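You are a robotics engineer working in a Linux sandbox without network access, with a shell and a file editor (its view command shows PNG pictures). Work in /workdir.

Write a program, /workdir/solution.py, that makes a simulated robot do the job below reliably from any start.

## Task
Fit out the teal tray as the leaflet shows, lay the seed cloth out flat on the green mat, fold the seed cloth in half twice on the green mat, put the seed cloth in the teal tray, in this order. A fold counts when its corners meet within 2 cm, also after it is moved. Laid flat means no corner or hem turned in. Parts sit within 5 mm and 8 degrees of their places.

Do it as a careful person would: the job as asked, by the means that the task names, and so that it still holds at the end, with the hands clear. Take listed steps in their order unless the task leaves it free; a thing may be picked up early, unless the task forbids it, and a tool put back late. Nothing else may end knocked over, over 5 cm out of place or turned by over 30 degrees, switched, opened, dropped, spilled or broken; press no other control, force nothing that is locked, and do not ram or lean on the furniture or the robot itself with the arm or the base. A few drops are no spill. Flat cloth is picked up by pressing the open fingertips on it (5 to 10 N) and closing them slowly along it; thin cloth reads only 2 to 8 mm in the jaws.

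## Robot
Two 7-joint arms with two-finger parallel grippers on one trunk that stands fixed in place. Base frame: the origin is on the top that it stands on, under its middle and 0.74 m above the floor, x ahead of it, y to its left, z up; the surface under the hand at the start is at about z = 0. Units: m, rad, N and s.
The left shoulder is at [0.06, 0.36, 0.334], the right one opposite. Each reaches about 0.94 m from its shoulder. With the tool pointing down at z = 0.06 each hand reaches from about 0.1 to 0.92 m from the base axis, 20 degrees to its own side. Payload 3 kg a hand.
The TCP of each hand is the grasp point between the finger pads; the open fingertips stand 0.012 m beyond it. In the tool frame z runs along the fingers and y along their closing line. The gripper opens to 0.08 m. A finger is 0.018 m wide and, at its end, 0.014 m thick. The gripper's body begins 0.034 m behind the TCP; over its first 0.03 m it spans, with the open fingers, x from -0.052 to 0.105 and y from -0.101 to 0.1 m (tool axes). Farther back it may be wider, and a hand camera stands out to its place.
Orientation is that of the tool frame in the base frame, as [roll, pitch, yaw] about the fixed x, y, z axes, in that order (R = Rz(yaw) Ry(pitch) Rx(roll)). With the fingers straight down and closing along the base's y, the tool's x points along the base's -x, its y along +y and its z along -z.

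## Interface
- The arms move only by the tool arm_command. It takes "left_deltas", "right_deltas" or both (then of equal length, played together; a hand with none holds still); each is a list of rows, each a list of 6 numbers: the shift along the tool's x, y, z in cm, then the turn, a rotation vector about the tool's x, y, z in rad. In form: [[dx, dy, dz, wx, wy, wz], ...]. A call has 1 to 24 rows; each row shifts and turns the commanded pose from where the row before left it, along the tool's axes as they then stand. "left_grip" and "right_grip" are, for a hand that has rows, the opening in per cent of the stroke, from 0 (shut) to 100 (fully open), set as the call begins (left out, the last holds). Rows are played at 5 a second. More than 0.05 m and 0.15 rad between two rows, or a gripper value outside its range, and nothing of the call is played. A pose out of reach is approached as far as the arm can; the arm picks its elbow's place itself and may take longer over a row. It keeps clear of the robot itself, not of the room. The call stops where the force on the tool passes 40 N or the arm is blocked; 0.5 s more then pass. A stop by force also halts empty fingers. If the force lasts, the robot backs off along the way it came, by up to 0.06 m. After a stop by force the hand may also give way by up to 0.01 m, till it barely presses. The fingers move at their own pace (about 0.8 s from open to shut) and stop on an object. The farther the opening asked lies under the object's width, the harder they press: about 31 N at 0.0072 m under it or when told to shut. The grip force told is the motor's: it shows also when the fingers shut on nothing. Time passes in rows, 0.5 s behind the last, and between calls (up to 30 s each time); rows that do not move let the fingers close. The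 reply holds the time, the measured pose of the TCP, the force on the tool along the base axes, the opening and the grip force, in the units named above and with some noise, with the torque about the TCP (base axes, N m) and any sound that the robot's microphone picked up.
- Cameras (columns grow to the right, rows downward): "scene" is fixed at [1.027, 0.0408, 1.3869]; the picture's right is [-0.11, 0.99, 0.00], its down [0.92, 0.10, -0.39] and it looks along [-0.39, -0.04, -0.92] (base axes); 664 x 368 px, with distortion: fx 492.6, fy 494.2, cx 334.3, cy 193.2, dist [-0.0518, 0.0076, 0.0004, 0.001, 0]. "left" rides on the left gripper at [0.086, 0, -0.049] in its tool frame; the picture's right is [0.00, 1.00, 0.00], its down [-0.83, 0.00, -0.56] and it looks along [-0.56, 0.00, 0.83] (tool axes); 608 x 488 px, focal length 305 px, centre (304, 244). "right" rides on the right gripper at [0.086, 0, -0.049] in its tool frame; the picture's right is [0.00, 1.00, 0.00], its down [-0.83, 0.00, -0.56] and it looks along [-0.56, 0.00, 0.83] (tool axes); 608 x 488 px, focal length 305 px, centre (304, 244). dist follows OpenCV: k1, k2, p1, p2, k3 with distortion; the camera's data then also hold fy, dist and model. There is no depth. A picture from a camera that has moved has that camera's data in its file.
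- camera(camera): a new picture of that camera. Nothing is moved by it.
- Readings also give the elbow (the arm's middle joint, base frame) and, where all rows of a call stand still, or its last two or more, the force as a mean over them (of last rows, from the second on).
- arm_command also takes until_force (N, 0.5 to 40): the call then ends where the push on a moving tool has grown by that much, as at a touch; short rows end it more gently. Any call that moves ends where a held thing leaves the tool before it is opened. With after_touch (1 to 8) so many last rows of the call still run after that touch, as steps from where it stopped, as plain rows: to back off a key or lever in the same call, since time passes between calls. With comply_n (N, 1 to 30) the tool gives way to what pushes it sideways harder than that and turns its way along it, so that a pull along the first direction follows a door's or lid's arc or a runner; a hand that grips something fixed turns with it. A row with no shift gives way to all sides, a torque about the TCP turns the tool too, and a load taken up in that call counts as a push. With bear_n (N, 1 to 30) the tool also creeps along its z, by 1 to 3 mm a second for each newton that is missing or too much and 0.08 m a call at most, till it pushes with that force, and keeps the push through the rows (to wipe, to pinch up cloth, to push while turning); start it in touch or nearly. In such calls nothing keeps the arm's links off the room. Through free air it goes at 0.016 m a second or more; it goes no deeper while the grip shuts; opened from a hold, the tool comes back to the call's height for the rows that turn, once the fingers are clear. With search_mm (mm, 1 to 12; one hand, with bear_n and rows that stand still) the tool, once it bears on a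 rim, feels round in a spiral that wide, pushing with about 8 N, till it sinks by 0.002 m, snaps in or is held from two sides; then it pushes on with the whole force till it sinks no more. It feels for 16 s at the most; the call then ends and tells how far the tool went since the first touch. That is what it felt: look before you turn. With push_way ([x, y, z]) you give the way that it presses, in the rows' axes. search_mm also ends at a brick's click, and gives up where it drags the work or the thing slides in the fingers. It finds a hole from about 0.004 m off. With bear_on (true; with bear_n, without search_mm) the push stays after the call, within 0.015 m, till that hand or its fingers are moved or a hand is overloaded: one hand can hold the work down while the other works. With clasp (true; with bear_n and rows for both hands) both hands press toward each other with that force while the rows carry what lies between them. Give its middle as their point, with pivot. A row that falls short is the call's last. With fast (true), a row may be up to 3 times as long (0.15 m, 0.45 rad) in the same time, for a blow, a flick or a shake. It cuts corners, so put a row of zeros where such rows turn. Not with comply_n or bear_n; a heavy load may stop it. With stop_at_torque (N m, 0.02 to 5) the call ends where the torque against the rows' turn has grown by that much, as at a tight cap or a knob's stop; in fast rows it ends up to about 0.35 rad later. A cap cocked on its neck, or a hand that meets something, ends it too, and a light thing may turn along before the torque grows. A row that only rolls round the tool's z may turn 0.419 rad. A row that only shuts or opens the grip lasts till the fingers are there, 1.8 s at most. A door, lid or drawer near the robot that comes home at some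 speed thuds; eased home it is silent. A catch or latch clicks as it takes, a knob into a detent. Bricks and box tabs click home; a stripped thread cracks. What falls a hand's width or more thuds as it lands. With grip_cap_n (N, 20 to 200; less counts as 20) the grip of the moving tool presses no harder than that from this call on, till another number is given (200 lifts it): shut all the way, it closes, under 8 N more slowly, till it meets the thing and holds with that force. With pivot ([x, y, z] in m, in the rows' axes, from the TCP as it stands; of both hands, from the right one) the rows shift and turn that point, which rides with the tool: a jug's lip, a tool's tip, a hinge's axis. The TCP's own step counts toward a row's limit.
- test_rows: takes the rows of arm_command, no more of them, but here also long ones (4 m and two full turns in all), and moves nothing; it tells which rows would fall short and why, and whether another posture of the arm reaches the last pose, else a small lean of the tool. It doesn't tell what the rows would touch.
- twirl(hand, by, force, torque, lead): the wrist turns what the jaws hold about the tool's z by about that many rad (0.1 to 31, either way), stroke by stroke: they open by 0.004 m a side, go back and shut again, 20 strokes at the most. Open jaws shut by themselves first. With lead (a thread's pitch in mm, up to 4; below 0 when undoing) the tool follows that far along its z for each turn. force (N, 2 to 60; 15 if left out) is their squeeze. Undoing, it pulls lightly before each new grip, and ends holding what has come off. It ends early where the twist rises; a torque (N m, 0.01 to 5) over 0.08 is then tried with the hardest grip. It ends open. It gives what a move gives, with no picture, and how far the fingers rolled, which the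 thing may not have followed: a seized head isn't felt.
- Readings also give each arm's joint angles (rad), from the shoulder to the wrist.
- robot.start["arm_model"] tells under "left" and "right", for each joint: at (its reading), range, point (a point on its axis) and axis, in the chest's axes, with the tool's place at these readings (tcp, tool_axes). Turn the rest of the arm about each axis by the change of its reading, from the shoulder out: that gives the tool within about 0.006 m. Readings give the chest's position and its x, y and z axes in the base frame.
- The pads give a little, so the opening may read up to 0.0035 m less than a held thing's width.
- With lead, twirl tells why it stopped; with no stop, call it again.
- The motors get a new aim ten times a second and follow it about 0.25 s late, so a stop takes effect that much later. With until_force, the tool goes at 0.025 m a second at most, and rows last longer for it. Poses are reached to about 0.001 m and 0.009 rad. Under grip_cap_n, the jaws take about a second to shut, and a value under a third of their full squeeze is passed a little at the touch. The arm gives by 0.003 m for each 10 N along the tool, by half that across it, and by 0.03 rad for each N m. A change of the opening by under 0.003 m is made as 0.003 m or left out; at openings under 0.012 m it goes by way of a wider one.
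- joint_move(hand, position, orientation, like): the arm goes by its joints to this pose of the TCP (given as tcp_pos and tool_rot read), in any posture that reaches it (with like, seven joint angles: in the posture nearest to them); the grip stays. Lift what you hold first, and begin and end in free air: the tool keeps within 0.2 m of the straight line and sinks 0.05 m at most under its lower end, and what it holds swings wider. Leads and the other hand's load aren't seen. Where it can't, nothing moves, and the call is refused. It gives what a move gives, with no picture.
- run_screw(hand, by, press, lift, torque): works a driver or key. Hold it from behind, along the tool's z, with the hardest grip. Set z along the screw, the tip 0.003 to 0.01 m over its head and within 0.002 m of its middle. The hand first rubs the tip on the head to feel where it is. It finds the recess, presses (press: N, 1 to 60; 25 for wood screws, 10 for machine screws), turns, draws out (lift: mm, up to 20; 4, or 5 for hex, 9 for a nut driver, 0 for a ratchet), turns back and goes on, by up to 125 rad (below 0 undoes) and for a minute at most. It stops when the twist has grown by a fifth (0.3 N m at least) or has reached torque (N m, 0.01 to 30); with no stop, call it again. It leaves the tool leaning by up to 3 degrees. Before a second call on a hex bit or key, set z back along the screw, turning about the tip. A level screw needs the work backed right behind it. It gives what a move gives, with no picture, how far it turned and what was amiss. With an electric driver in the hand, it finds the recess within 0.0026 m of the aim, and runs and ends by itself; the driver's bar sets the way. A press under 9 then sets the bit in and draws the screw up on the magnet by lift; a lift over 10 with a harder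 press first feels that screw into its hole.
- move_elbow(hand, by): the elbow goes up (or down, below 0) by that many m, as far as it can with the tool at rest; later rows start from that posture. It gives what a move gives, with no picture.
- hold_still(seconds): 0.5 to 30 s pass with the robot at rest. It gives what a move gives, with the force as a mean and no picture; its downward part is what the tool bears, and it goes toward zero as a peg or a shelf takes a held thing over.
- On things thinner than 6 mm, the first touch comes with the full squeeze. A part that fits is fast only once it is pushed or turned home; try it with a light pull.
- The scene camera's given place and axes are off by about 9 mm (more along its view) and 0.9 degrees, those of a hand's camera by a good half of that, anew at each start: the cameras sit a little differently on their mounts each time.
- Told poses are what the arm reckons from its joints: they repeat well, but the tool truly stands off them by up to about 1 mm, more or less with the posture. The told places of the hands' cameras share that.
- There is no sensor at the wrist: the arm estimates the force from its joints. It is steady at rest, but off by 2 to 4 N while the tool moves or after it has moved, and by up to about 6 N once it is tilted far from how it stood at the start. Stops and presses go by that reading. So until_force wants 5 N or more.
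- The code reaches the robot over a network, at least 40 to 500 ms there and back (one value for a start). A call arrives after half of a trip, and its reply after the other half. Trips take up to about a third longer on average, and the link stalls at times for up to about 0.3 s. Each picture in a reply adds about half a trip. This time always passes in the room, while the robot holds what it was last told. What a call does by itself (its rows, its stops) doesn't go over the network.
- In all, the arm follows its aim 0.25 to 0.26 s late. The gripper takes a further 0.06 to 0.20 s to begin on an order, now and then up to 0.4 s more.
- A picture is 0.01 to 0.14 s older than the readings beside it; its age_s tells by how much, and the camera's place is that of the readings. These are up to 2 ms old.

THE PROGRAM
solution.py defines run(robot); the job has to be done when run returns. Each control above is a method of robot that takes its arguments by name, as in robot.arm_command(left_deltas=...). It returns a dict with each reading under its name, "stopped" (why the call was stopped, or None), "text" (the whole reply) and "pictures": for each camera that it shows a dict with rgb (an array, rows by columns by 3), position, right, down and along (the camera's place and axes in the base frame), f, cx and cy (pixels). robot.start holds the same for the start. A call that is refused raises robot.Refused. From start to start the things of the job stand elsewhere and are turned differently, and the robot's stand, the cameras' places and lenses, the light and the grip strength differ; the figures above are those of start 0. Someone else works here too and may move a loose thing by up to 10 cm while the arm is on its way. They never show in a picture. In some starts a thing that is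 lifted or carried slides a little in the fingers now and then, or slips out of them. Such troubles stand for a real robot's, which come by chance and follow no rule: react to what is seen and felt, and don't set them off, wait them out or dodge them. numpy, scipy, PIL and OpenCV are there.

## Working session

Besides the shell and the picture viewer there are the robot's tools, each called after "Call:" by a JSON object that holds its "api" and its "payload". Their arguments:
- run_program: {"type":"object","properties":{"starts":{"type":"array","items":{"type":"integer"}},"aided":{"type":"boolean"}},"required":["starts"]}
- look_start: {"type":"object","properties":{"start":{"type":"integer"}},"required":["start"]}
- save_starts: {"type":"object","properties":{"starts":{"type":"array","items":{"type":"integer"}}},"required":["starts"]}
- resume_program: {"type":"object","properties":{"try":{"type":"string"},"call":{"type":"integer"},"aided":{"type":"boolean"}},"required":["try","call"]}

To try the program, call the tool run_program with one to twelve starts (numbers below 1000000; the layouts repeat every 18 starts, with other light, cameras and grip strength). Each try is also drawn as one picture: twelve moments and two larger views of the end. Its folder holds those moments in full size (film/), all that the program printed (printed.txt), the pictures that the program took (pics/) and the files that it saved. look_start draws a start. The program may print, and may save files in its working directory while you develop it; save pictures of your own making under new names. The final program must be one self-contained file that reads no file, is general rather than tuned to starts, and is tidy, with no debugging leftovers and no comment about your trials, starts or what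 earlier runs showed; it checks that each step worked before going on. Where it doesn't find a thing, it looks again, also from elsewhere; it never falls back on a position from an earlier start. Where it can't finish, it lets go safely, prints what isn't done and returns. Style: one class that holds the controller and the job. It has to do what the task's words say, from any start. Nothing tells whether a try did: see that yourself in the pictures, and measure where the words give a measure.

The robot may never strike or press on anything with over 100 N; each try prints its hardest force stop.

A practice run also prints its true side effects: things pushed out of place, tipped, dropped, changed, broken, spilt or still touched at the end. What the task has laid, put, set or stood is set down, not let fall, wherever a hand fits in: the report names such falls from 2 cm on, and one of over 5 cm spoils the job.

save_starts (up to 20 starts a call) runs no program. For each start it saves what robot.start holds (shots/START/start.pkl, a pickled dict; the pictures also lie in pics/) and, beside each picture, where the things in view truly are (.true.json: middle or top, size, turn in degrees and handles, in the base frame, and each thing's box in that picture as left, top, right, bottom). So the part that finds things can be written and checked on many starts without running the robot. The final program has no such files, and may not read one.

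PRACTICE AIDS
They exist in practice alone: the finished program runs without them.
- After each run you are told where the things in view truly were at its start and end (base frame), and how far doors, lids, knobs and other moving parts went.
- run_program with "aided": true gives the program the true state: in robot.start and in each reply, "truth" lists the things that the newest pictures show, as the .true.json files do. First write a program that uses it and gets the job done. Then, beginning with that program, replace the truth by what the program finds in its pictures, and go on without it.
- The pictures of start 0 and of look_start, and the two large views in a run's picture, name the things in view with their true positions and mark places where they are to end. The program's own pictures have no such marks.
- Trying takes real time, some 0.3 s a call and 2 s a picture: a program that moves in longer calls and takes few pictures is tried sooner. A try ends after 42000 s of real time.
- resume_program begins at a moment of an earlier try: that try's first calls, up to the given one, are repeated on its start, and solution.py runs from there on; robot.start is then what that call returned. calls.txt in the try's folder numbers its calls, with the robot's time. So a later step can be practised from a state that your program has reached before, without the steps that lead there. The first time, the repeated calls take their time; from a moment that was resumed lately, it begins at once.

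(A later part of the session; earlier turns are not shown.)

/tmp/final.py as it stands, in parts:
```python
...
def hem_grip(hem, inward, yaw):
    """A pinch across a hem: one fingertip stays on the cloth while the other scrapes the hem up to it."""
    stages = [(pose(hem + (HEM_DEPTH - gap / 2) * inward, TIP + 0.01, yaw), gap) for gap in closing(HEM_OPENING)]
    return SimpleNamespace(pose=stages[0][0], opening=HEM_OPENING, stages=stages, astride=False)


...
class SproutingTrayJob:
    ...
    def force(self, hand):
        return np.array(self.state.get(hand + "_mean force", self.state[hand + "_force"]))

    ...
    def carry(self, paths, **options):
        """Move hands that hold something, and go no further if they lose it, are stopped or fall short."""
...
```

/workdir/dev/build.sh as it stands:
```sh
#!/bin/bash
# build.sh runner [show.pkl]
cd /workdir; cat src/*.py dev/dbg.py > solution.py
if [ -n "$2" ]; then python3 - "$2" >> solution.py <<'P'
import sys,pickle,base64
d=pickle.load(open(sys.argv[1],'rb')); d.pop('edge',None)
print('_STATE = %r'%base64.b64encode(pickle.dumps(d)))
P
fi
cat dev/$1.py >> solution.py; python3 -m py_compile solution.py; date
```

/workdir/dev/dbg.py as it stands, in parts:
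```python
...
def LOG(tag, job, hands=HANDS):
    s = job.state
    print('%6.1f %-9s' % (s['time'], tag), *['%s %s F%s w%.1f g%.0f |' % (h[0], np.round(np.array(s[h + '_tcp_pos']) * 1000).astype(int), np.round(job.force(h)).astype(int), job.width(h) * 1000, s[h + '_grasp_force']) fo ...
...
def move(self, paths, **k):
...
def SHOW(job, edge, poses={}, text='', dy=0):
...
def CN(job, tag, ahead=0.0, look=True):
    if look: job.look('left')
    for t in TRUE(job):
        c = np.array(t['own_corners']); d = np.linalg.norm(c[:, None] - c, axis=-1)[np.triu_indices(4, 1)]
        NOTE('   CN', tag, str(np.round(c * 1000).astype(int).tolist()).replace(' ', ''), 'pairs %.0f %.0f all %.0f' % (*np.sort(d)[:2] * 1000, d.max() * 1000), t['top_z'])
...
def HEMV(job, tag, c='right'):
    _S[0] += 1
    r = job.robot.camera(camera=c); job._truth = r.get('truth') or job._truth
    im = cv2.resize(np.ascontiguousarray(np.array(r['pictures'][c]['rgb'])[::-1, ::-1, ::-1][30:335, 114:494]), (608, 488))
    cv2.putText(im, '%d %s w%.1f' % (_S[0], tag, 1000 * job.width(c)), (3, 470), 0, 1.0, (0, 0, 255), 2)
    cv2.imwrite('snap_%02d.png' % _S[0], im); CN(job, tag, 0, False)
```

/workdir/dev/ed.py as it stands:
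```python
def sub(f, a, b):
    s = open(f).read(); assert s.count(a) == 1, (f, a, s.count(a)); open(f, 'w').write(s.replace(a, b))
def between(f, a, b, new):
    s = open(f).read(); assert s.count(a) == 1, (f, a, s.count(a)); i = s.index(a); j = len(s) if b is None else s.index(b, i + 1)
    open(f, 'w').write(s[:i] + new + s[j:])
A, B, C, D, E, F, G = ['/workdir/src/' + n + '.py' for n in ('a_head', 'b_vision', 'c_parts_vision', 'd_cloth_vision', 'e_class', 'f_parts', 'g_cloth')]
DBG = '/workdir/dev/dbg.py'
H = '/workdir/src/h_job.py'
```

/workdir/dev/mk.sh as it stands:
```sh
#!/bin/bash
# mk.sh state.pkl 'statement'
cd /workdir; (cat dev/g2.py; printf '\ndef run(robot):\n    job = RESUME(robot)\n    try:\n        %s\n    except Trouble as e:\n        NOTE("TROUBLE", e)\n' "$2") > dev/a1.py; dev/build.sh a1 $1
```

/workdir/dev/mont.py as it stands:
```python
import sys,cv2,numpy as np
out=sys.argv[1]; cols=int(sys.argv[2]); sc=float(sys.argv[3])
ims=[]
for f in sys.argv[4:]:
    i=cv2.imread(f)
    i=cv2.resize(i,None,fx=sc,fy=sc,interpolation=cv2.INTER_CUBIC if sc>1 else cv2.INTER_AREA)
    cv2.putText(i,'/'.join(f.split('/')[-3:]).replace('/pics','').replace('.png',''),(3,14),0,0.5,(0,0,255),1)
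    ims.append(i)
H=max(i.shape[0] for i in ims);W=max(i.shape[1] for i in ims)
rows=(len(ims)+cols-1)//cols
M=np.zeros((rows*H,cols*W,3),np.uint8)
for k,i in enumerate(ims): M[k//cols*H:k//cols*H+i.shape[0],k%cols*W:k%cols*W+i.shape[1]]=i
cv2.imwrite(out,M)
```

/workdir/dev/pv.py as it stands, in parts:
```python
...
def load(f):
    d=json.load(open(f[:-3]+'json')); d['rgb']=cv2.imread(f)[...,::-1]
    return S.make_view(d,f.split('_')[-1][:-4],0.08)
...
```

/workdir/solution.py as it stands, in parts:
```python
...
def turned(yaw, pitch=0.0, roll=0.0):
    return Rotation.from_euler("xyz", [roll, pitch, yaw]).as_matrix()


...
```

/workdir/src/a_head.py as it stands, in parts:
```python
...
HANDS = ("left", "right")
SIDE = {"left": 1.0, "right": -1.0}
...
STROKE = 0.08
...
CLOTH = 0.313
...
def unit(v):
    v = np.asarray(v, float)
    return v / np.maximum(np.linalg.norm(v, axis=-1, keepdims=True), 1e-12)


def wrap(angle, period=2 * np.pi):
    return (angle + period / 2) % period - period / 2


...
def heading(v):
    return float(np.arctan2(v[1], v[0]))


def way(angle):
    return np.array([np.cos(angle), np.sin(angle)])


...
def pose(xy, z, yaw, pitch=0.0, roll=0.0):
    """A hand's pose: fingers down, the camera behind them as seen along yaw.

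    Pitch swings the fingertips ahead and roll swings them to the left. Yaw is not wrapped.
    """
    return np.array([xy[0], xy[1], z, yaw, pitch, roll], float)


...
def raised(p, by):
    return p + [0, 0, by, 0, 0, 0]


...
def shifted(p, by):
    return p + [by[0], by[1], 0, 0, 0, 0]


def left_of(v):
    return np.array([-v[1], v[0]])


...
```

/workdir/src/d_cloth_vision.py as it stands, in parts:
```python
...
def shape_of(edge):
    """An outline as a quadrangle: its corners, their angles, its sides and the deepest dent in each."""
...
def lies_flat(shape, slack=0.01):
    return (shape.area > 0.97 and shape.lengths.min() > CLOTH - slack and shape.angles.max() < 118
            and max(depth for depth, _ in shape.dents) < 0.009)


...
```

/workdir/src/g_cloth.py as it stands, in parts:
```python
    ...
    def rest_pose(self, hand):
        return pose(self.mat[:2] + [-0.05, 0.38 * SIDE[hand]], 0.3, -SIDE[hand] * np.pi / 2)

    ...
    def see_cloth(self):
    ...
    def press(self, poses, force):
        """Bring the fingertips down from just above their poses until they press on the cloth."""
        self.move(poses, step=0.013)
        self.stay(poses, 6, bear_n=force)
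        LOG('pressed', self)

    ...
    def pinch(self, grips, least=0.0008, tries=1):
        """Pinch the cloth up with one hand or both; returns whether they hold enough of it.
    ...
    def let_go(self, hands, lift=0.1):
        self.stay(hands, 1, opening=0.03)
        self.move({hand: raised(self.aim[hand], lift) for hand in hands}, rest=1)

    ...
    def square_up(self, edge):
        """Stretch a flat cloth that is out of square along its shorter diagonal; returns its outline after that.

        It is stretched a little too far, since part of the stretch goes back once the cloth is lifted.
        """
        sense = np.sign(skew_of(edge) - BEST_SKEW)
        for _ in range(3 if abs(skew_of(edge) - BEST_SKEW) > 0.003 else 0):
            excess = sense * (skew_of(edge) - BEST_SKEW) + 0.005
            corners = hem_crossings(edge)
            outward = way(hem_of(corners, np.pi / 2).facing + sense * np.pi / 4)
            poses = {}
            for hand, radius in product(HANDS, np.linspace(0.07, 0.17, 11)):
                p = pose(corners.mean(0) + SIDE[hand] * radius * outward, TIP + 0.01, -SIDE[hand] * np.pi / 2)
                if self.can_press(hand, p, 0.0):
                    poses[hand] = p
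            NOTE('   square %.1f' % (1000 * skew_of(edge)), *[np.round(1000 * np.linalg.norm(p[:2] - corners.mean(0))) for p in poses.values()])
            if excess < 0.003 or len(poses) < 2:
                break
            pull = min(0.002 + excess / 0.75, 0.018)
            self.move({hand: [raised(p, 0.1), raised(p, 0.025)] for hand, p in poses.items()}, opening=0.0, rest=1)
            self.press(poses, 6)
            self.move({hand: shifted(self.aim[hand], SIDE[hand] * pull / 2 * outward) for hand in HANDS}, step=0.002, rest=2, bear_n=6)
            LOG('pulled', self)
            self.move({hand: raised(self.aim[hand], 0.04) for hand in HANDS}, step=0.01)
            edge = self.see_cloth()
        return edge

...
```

View /workdir/v/a.png

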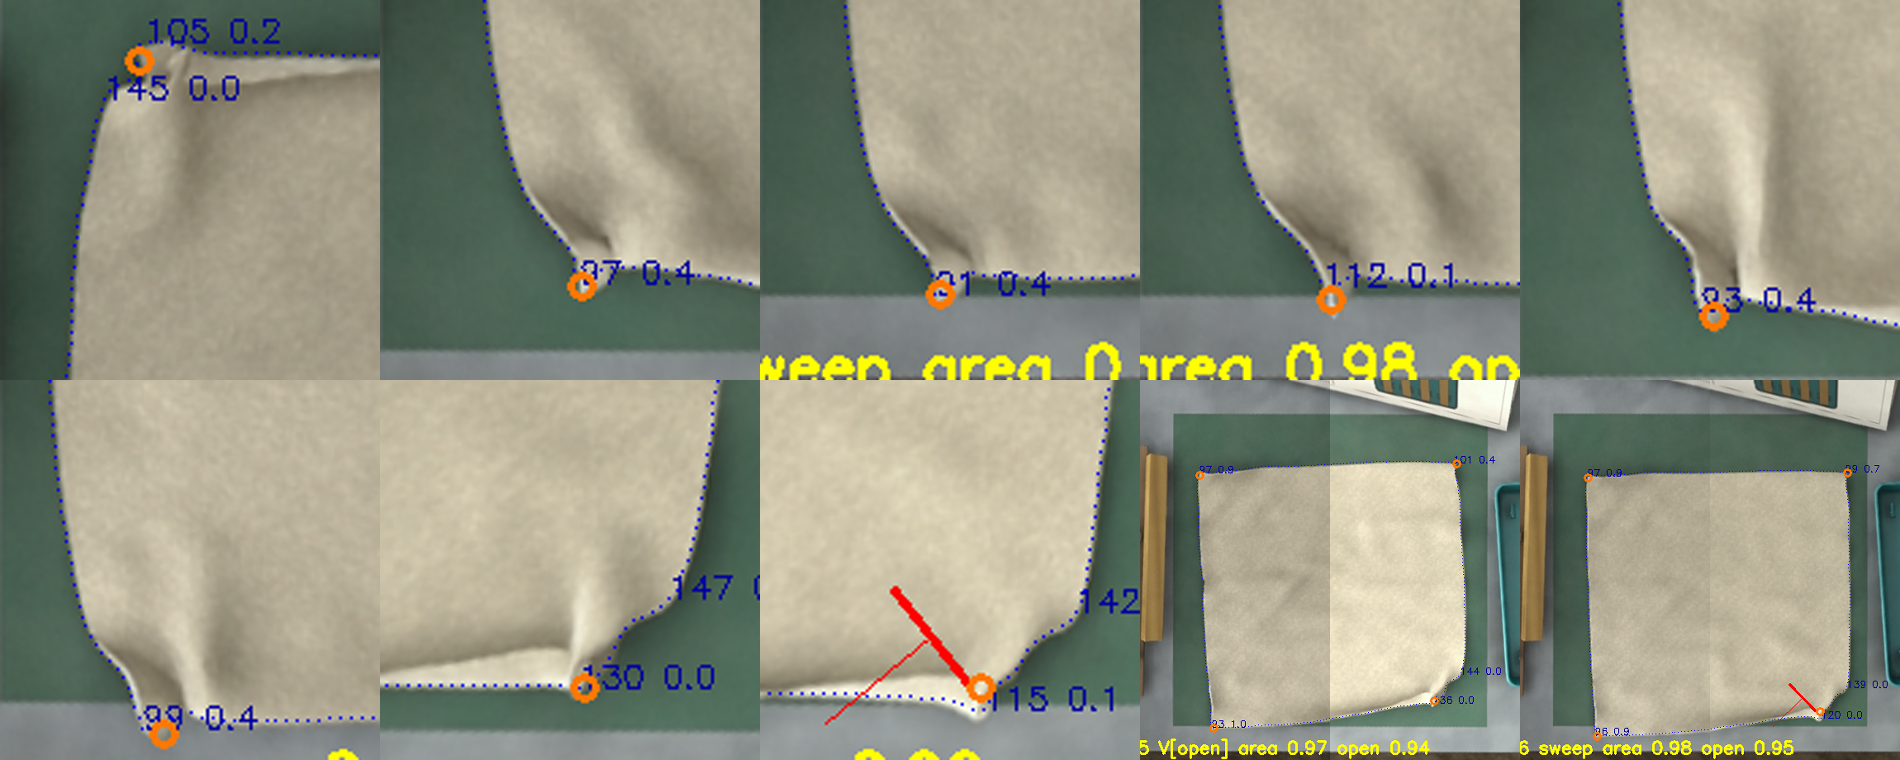

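```bash
cd /workdir && python3 dev/mont.py v/a.png 5 0.78 runs/136_start84/show_25.png runs/136_start89/show_09.png runs/136_start93/show_{11,24}.png runs/136_start84/show_{77,16,68,76}.png runs/136_start86/show_29.png runs/136_start87/show_07.png; for a in "84 16" "84 68" "84 72" "86 29" "87 7"; do set -- $a; grep -B2 -E "^show $2 " runs/136_start$1/log.txt | paste - - - | sed 's/\. / /g;s/  */ /g' | cut -c1-190; done; python3 - <<'E'
import sys,glob,re,pickle; sys.path.insert(0,'/workdir')
from solution import *
for r in ('129','136'):
  o=[]
  for d in sorted(glob.glob('/workdir/runs/%s_*'%r)):
    for l in open(d+'/log.txt'):
        m=re.match(r'show (\d+) end',l)
        if m:
            s=pickle.load(open(d+'/show_%02d.pkl'%int(m[1]),'rb')); t=s['tray']; q=1000*(s['edge']-t[:2])@turned(t[3])[:2,:2]
            o.append('%s:%d,%d,%d,%d'%(d[-2:],*q.min(0),*q.max(0)))
  print(*o)
E
```

```text
 shape [308 303 314 311.] [ 91 121 106 105.] [0 0 0 3.]	 corners [[382, 62, 10], [694, 57, 1], [685, -258, 1], [384, -247, 18]] sides [309 312 315 302.] 0.97 0.018	show 16 area 0.99 open 0.9
 shape [304 308 308 313.] [102 120 96 103.] [0 4 1 0.]	 corners [[685, 71, 1], [384, 67, 17], [381, -244, 12], [690, -244, 1]] sides [315 301 311 309.] 0.98 0.017	show 68 area 0.99 open 0.98
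 shape [310 305 313 308.] [102 120 101 102.] [3 0 3 2.]	 corners [[381, 68, 13], [688, 64, 1], [693, -252, 1], [390, -242, 17]] sides [310 307 316 304.] 0.97 0.017	show 72 area 0.99 open 0.9
 shape [314 306 312 310.] [ 95 103 102 119.] [0 4 0 0.]	 corners [[385, -133, 12], [695, -123, 1], [686, 189, 3], [371, 177, 3]] sides [310 310 312 315.] 0.98 0.015	show 29 area 1.00 open 0.
 shape [314 309 312 329.] [ 94 105 94 81.] [ 1 1 11 3.]	 corners [[384, -172, 6], [376, 141, 11], [689, 150, 1], [698, -159, 18]] sides [314 313 313 310.] 0.99 0.018	show 7 area 1.02 open 0.
72:-84,-73,80,83 72:-97,-89,71,81 72:-92,-81,77,81 73:-77,-74,94,97 74:-87,-74,78,84 75:-87,-77,77,81 75:-88,-78,76,85 76:-84,-72,82,87 76:-89,-79,74,88 77:-86,-79,83,90 77:-87,-79,78,84 77:-80,-76,84,84 78:-78,-77,86,81 78:-89,-76,74,86 79:-85,-74,79,90 79:-84,-88,81,74 80:-85,-77,79,81 80:-79,-80,86,88 81:-72,-64,97,99 82:-83,-77,79,78 83:-80,-74,87,89
84:-84,-66,99,111 85:-81,-72,97,102 86:-83,-67,88,92 86:-88,-71,71,82 87:-84,-63,90,84 88:-77,-72,88,89 89:-84,-71,98,106 89:-77,-72,82,85 91:-82,-70,92,97 92:-83,-69,77,90 93:-86,-69,96,109 93:-86,-68,99,111 94:-88,-71,68,82 95:-73,-64,89,95 95:-83,-67,85,96
```

View /workdir/v/a.png

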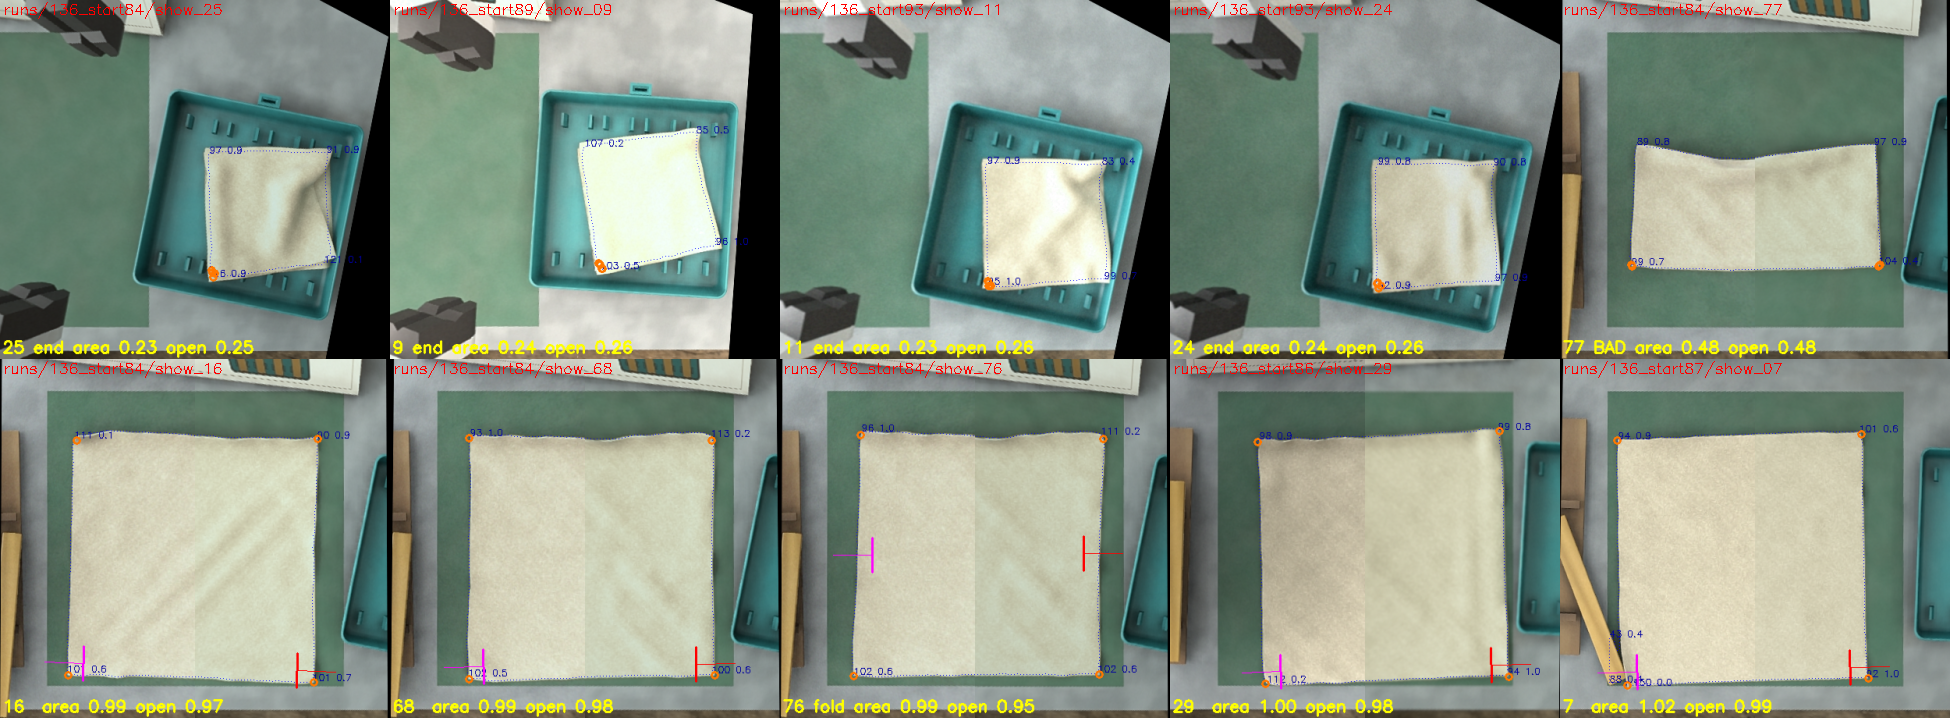

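```bash
cd /workdir && grep -A4 -E "^show 18 " runs/136_start90/log.txt | cut -c1-60; grep camera runs/136_start90/calls.txt | awk '$2>380 && $2<520' | paste - - - - - -; cat > /tmp/e.py <<'E'
import sys; sys.path.insert(0,'/workdir/dev')
from ed import *
sub(D, 'shape.angles.max() < 118', 'shape.angles.max() < 108 + 1000 * slack')
sub(G, 'excess / 0.75, 0.018)', 'excess, 0.016)')
E
python3 /tmp/e.py; cat > dev/g2.py <<'E'

def CLOSE(self, c, tag):
    self.move({'left': self.rest_pose('left')})
    self.move({'right': [pose(c, 0.15, 2.4, 0.1), pose(c + 0.01 * way(2.4), 0.045, 2.4, 0.1)]}, opening=STROKE, rest=1)
    HEMV(self, tag)
def HEMPULL(self, force=9, inset=0.008):
    edge = self.see_cloth(); SHOW(self, edge); shape = shape_of(edge); k = shape.lengths.argmin()
    ends = sorted([shape.corners[k], shape.corners[(k + 1) % 4]], key=lambda c: -c[1]); inward = left_of(unit(shape.sides[k])); out = unit(ends[0] - ends[1])
    CLOSE(self, ends[1], 'before')
    poses = {h: pose(c + inset * inward - SIDE[h] * out * (0.03 if h == 'left' else -0.003), 0.024, -SIDE[h] * np.pi / 2) for h, c in zip(HANDS, ends)}
    self.move({h: [raised(p, 0.1), raised(p, 0.025)] for h, p in poses.items()}, opening=0.0, rest=1)
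    self.press(poses, force)
    for _ in range(3):
        self.move({h: shifted(self.aim[h], SIDE[h] * (CLOTH + 0.008 - shape.lengths[k]) / 6 * out) for h in HANDS}, step=0.002, rest=2, bear_n=force); LOG('pulled', self); CN(self, 'pulled')
    self.move({h: raised(self.aim[h], 0.1) for h in HANDS}, step=0.02)
    CLOSE(self, ends[1] - 0.01 * out, 'after'); SHOW(self, self.see_cloth())
E
dev/mk.sh runs/136_start90/show_18.pkl 'HEMPULL(job)'
```

```text
show 18 sweep area 0.99 open 0.96
 482.3 pressed   l [674  94  15] F[-1  2  3] w0.0 g24 | r [ 
 486.4 swept     l [674 136  15] F[0 2 5] w80.0 g0 |  rt779
   shape [311. 308. 303. 279.] [107.  92. 106.  98.] [0. 1. 
   corners [[692, 164, 1], [382, 147, 7], [399, -163, 10], [
212 381.5 s camera	213 381.8 s camera	223 401.9 s camera	224 402.2 s camera	245 440.1 s camera	246 440.4 s camera
256 471.6 s camera	257 472.0 s camera	267 492.0 s camera	268 492.4 s camera	278 512.2 s camera	279 512.6 s camera
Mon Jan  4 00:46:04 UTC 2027
```

Call:
{"api": "resume_program", "payload": {"try": "136_start90", "call": 257, "aided": true}}

```text
start 90: the program ran to its end; ended at 508 s after 24 calls; force stops 0; side effects: none; picture: runs/137_start90/film.png
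truly, at the start (base frame, m): teal tray middle [0.513, 0.325, 0.016], turned 94.0 degrees; bamboo lath middle [0.463, -0.451, 0.012], turned 130.0 degrees; bamboo lath middle [0.539, -0.345, 0.022], turned 89.0 degrees; bamboo lath middle [0.54, -0.291, 0.022], turned 89.0 degrees; bamboo lath middle [0.484, -0.207, 0.01], turned -92.0 degrees; white seed label middle [0.371, -0.285, 0.049], turned 89.0 degrees; seed cloth middle [0.461, -0.041, 0.025], its own corners [[0.562, -0.03, 0.008], [0.491, -0.025, 0.001], [0.372, -0.034, 0.001], [0.482, -0.079, 0.03]], 14% lying open; green mat top [0.51, 0.005, 0.0], turned 90.0 degrees; teal tray top [0.519, 0.325, 0.016], turned 94.0 degrees; parts board middle [0.51, -0.318, 0.014], turned 89.0 degrees; leaflet middle [0.202, 0.034, 0.133], turned 77.0 degrees
truly, at the end (base frame, m): teal tray middle [0.513, 0.325, 0.016], turned 94.0 degrees; bamboo lath middle [0.463, -0.451, 0.012], turned 130.0 degrees; bamboo lath middle [0.539, -0.345, 0.022], turned 89.0 degrees; bamboo lath middle [0.54, -0.291, 0.022], turned 89.0 degrees; bamboo lath middle [0.484, -0.207, 0.01], turned -92.0 degrees; white seed label middle [0.371, -0.285, 0.049], turned 89.0 degrees; seed cloth middle [0.547, 0.012, 0.002], its own corners [[0.691, 0.177, 0.001], [0.381, 0.149, 0.007], [0.407, -0.157, 0.01], [0.701, -0.1, 0.002]], 96% lying open; green mat top [0.51, 0.005, 0.0], turned 90.0 degrees; teal tray top [0.519, 0.325, 0.016], turned 94.0 degrees; parts board middle [0.51, -0.318, 0.014], turned 89.0 degrees; leaflet middle [0.201, 0.034, 0.133], turned 77.0 degrees
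```

```bash
cd /workdir; cut -c1-150 runs/137_start90/log.txt; python3 dev/mont.py v/a.png 3 1 runs/137_start90/snap_0*.png runs/137_start90/show_02.png
```

```text
   shape [313. 310. 304. 282.] [105.  95. 105.  88.] [0. 1. 0. 6.]
   corners [[692, 164, 1], [379, 147, 7], [399, -163, 10], [698, -120, 6]] sides [284. 314. 311. 302.] 0.96 0.016
show 1  area 0.99 open 0.96
   CN before [[692,164,1],[379,147,7],[399,-163,10],[698,-120,6]] pairs 284 302 all 439 0.016
 487.0 pressed   l [686 130  14] F[0 3 5] w0.0 g24 | r [ 689 -124   15] F[-1  0  3] w0.0 g22 |  rt772
 488.9 pulled    l [686 134  14] F[ 0 -3  9] w0.0 g24 | r [ 690 -129   15] F[-1  5  9] w0.0 g22 |  rt776
   CN pulled [[695,168,1],[380,146,7],[399,-162,10],[698,-125,1]] pairs 293 301 all 443 0.014
 491.2 pulled    l [686 139  14] F[ 0 -6  9] w0.0 g24 | r [ 689 -134   14] F[-1  6  8] w0.0 g23 |  rt781
   CN pulled [[695,170,1],[380,146,7],[401,-160,10],[697,-128,1]] pairs 298 298 all 442 0.013
 493.5 pulled    l [685 145  14] F[ 0 -6  9] w0.0 g24 | r [ 690 -140   14] F[-2  7  9] w0.0 g23 |  rt786
   CN pulled [[695,175,1],[381,148,7],[403,-157,10],[697,-134,1]] pairs 295 306 all 442 0.013
   CN after [[691,177,1],[381,149,7],[407,-157,10],[701,-100,2]] pairs 277 300 all 439 0.015
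   unwind right [-0.08 -0.13  0.57  2.12  0.03  1.15 -1.1 ] [ 0.45 -0.11  0.06  2.12 -0.04  1.15 -1.04] [-0. -0. -1.  5. -1.  1.]
   shape [312. 305. 303. 278.] [108.  96. 110.  95.] [0. 1. 0. 6.]
   corners [[691, 177, 1], [381, 149, 7], [407, -157, 10], [701, -100, 2]] sides [277. 311. 307. 300.] 0.96 0.015
show 2  area 0.98 open 0.96
```

View /workdir/v/a.png

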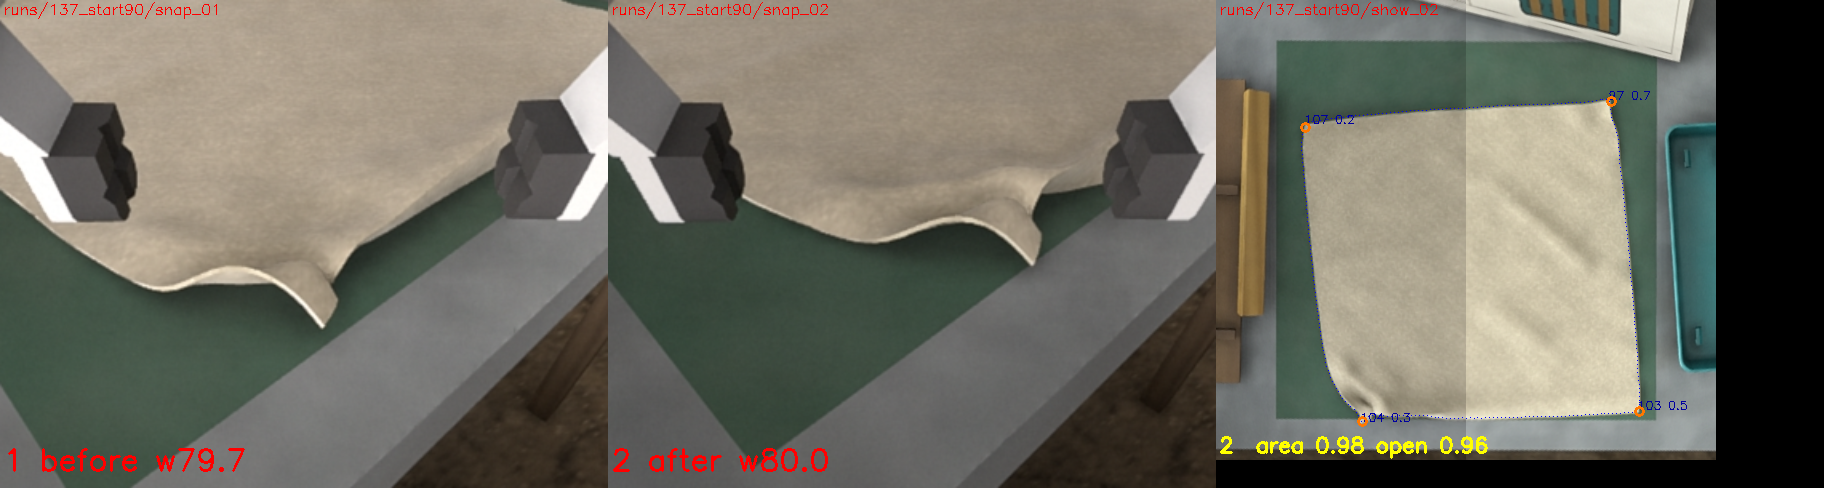

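```bash
cd /workdir && cat >> dev/g2.py <<'E'
def HEMTUG(self):
    edge = self.see_cloth(); shape = shape_of(edge); k = shape.lengths.argmin()
    ends = sorted([shape.corners[k], shape.corners[(k + 1) % 4]], key=lambda c: -c[1]); inward = left_of(unit(shape.sides[k])); out = unit(ends[0] - ends[1])
    grips = {h: hem_grip(c - SIDE[h] * out * (0.02 if h == 'left' else -0.004), inward, wrap(heading(out) - np.pi / 2) - SIDE[h] * np.pi / 2) for h, c in zip(HANDS, ends)}
    SHOW(self, edge, {h: g.pose for h, g in grips.items()})
    if not self.pinch(grips, tries=2): return
    self.carry({h: raised(self.aim[h], 0.02) for h in HANDS}); back = dict(self.aim)
    for k in range(9):
        self.move({h: shifted(self.aim[h], SIDE[h] * 0.005 * out) for h in HANDS}, step=0.003, rest=2); LOG('pulled', self)
        if abs(self.force('left')[1]) > 16 or not all(map(self.holds, HANDS)): break
    HEMV(self, 'tug')
    self.move({h: shifted(back[h], SIDE[h] * 0.012 * out) for h in HANDS}, step=0.005); self.let_go(HANDS)
    CLOSE(self, ends[1] - 0.01 * out, 'after'); SHOW(self, self.see_cloth())
E
dev/mk.sh runs/136_start90/show_18.pkl 'HEMTUG(job)'
```

```text
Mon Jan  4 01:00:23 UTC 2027
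```

Call:
{"api": "resume_program", "payload": {"try": "136_start90", "call": 257, "aided": true}}

```text
start 90: the program ran to its end; ended at 521 s after 34 calls; force stops 0; side effects: none; picture: runs/138_start90/film.png
truly, at the start (base frame, m): teal tray middle [0.513, 0.325, 0.016], turned 94.0 degrees; bamboo lath middle [0.463, -0.451, 0.012], turned 130.0 degrees; bamboo lath middle [0.539, -0.345, 0.022], turned 89.0 degrees; bamboo lath middle [0.54, -0.291, 0.022], turned 89.0 degrees; bamboo lath middle [0.484, -0.207, 0.01], turned -92.0 degrees; white seed label middle [0.371, -0.285, 0.049], turned 89.0 degrees; seed cloth middle [0.461, -0.041, 0.025], its own corners [[0.562, -0.03, 0.008], [0.491, -0.025, 0.001], [0.372, -0.034, 0.001], [0.482, -0.079, 0.03]], 14% lying open; green mat top [0.51, 0.005, 0.0], turned 90.0 degrees; teal tray top [0.519, 0.325, 0.016], turned 94.0 degrees; parts board middle [0.51, -0.318, 0.014], turned 89.0 degrees; leaflet middle [0.202, 0.034, 0.133], turned 77.0 degrees
truly, at the end (base frame, m): teal tray middle [0.513, 0.325, 0.016], turned 94.0 degrees; bamboo lath middle [0.463, -0.451, 0.012], turned 130.0 degrees; bamboo lath middle [0.539, -0.345, 0.022], turned 89.0 degrees; bamboo lath middle [0.54, -0.291, 0.022], turned 89.0 degrees; bamboo lath middle [0.484, -0.207, 0.01], turned -92.0 degrees; white seed label middle [0.371, -0.285, 0.049], turned 89.0 degrees; seed cloth middle [0.551, 0.0, 0.002], its own corners [[0.703, 0.155, 0.001], [0.393, 0.149, 0.007], [0.402, -0.159, 0.01], [0.688, -0.13, 0.008]], 93% lying open; green mat top [0.51, 0.005, 0.0], turned 90.0 degrees; teal tray top [0.519, 0.325, 0.016], turned 94.0 degrees; parts board middle [0.51, -0.318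, 0.014], turned 89.0 degrees; leaflet middle [0.201, 0.034, 0.133], turned 77.0 degrees
```

```bash
cd /workdir; cut -c1-130 runs/138_start90/log.txt; python3 dev/mont.py v/a.png 3 0.8 runs/138_start90/snap_0*.png runs/138_start90/show_02.png
```

```text
   shape [314. 309. 302. 283.] [104.  94. 106.  96.] [0. 1. 0. 5.]
   corners [[692, 164, 1], [379, 147, 7], [399, -163, 10], [698, -120, 6]] sides [284. 314. 311. 302.] 0.96 0.016
show 1  area 0.99 open 0.96
 482.4 pressed   l [680 140  14] F[0 2 5] w44.0 g0 | r [ 684 -126   14] F[0 0 2] w44.0 g1 |  rt9
 491.1 pinch     l [657 141  14] F[4 2 8] w2.5 g31 | r [ 661 -126   14] F[1 1 6] w1.9 g31 |  rt26
 493.4 lifted    l [655 141  23] F[2 1 0] w2.5 g31 | r [ 659 -128   24] F[ 0  0 -1] w1.9 g31 |  rt31
 495.8 pulled    l [655 146  43] F[1 0 0] w2.5 g31 | r [ 660 -132   44] F[-1  1  0] w1.9 g32 |  rt37
 497.3 pulled    l [655 150  43] F[ 1 -2  0] w2.5 g31 | r [ 660 -137   44] F[-1  3  0] w1.9 g31 |  rt40
 498.8 pulled    l [654 153  43] F[ 1 -6  0] w2.5 g31 | r [ 659 -139   45] F[-1  7  1] w1.9 g31 |  rt44
 500.4 pulled    l [654 155  44] F[  0 -11   0] w2.5 g31 | r [ 659 -141   44] F[-2 13  1] w1.9 g31 |  rt49
 501.9 pulled    l [654 158  44] F[  1 -15  -1] w2.5 g31 | r [ 658 -143   45] F[-1 18  1] w1.9 g31 |  rt53
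 503.4 pulled    l [654 160  45] F[  0 -21  -1] w2.5 g31 | r [ 658 -145   46] F[-1 25  1] w1.9 g30 |  rt57
   CN tug [[654,181,33],[390,148,7],[406,-158,10],[668,-131,39]] pairs 265 267 all 421 0.051
 509.1 SHORT left [ 0.655  0.153  0.143 -1.557 -0.    -0.009] off 11 [ 0.29  0.49  0.03  1.91 -0.04  0.76 -1.2 ] [0.2708, 0.2948, 
 509.1 SHORT right [ 0.659 -0.14   0.144  1.589 -0.     0.009] off 11 [ 0.03  0.53  0.33  1.86 -0.25  0.8  -1.09] [0.2868, -0.3259
   CN after [[703,155,1],[393,149,7],[402,-159,10],[688,-130,8]] pairs 285 287 all 435 0.021
   unwind right [-0.16 -0.13  0.66  2.12  0.04  1.16 -1.09] [ 0.49 -0.11  0.03  2.13 -0.05  1.14 -1.03] [ 0.  0. -0. -2. -0. -6.]
   shape [309. 307. 297. 280.] [104.  95. 105. 111.] [0. 0. 0. 2.]
   corners [[703, 155, 1], [393, 149, 7], [402, -159, 10], [688, -130, 8]] sides [285. 310. 308. 287.] 0.93 0.021
show 2  area 0.97 open 0.93
```

View /workdir/v/a.png

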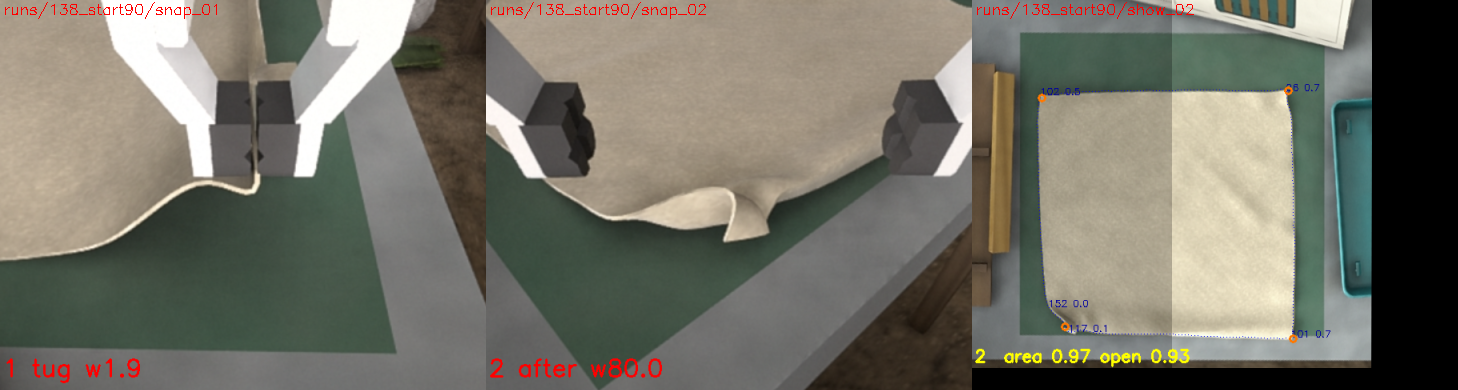

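```bash
cd /workdir && grep -l "would not lie flat" runs/*/printed.txt runs/*/log.txt | tr '\n' ' '; echo; echo "runs that reached flat: $(grep -l FLAT runs/*/log.txt | wc -l)"; grep -E "lifted|stretched" runs/136_start90/log.txt | head -7 | cut -c1-110; python3 dev/final.py && wc -l solution.py && grep -nE "NOTE|LOG|SHOW|CN\(|truth|open\(" solution.py | head; cp solution.py dev/old/final_139.py
```

```text
runs/015_start0/printed.txt runs/015_start1/printed.txt runs/015_start5/printed.txt runs/015_start9/printed.txt runs/041_start0/printed.txt runs/041_start3/printed.txt runs/041_start4/printed.txt runs/041_start7/printed.txt runs/041_start9/printed.txt runs/044_start1/printed.txt runs/044_start12/printed.txt runs/044_start14/printed.txt runs/044_start2/printed.txt runs/044_start4/printed.txt runs/044_start9/printed.txt runs/051_start1/printed.txt runs/051_start11/printed.txt runs/051_start14/printed.txt runs/051_start3/printed.txt runs/052_start1/printed.txt runs/052_start12/printed.txt runs/054_start4/printed.txt runs/054_start8/printed.txt runs/054_start9/printed.txt runs/055_start1/printed.txt runs/108_start20/printed.txt runs/136_start90/printed.txt runs/015_start0/log.txt runs/015_start1/log.txt runs/015_start5/log.txt runs/015_start9/log.txt runs/041_start0/log.txt runs/041_start3/log.txt runs/041_start4/log.txt runs/041_start7/log.txt runs/041_start9/log.txt runs/044_start1/log.txt runs/044_start12/log.txt runs/044_start14/log.txt runs/044_start2/log.txt runs/044_start4/log.txt runs/044_start9/log.txt runs/051_start1/log.txt runs/051_start11/log.txt runs/051_start14/log.txt runs/051_start3/log.txt runs/052_start1/log.txt runs/052_start12/log.txt runs/054_start4/log.txt runs/054_start8/log.txt runs/054_start9/log.txt 
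runs that reached flat: 126
  48.9 lifted    l [516 -15  27] F[-1  0 -1] w2.5 g31 | r [ 460 -376  300] F[-1  1  0] w80.0 g0 |  rt97
  84.0 lifted    l [591  28  26] F[1 2 0] w2.5 g31 | r [ 459 -376  300] F[-1  0  0] w80.0 g0 |  rt166
 127.4 lifted    l [578 128  25] F[0 1 0] w2.8 g31 | r [ 424 -143   25] F[ 0  0 -2] w2.5 g31 |  rt253
 133.0 stretched l [539 204 380] F[0 0 1] w2.8 g31 | r [ 540 -197  380] F[-1  1 -1] w2.5 g31 | stopped in row 
 166.6 lifted    l [484 164  26] F[ 1  2 -1] w2.5 g31 | r [622   1  24] F[-1  0  0] w2.5 g31 |  rt341
 171.5 stretched l [540 138 380] F[ 1 -1  0] w2.2 g31 | r [ 539 -128  381] F[0 2 0] w2.5 g31 | stopped in row 
 269.0 lifted    l [590 176  25] F[0 2 0] w2.5 g31 | r [648 -86  23] F[-1  1  0] w2.5 g32 |  rt482
2003 lines; longest 155
2003 solution.py
697:def is_open(shape):
1704:            if not stroked and is_open(shape) and shape.area > 0.94:
1713:            if in_vain or not flaws or not is_open(shape) or lies_flat(shape):
```

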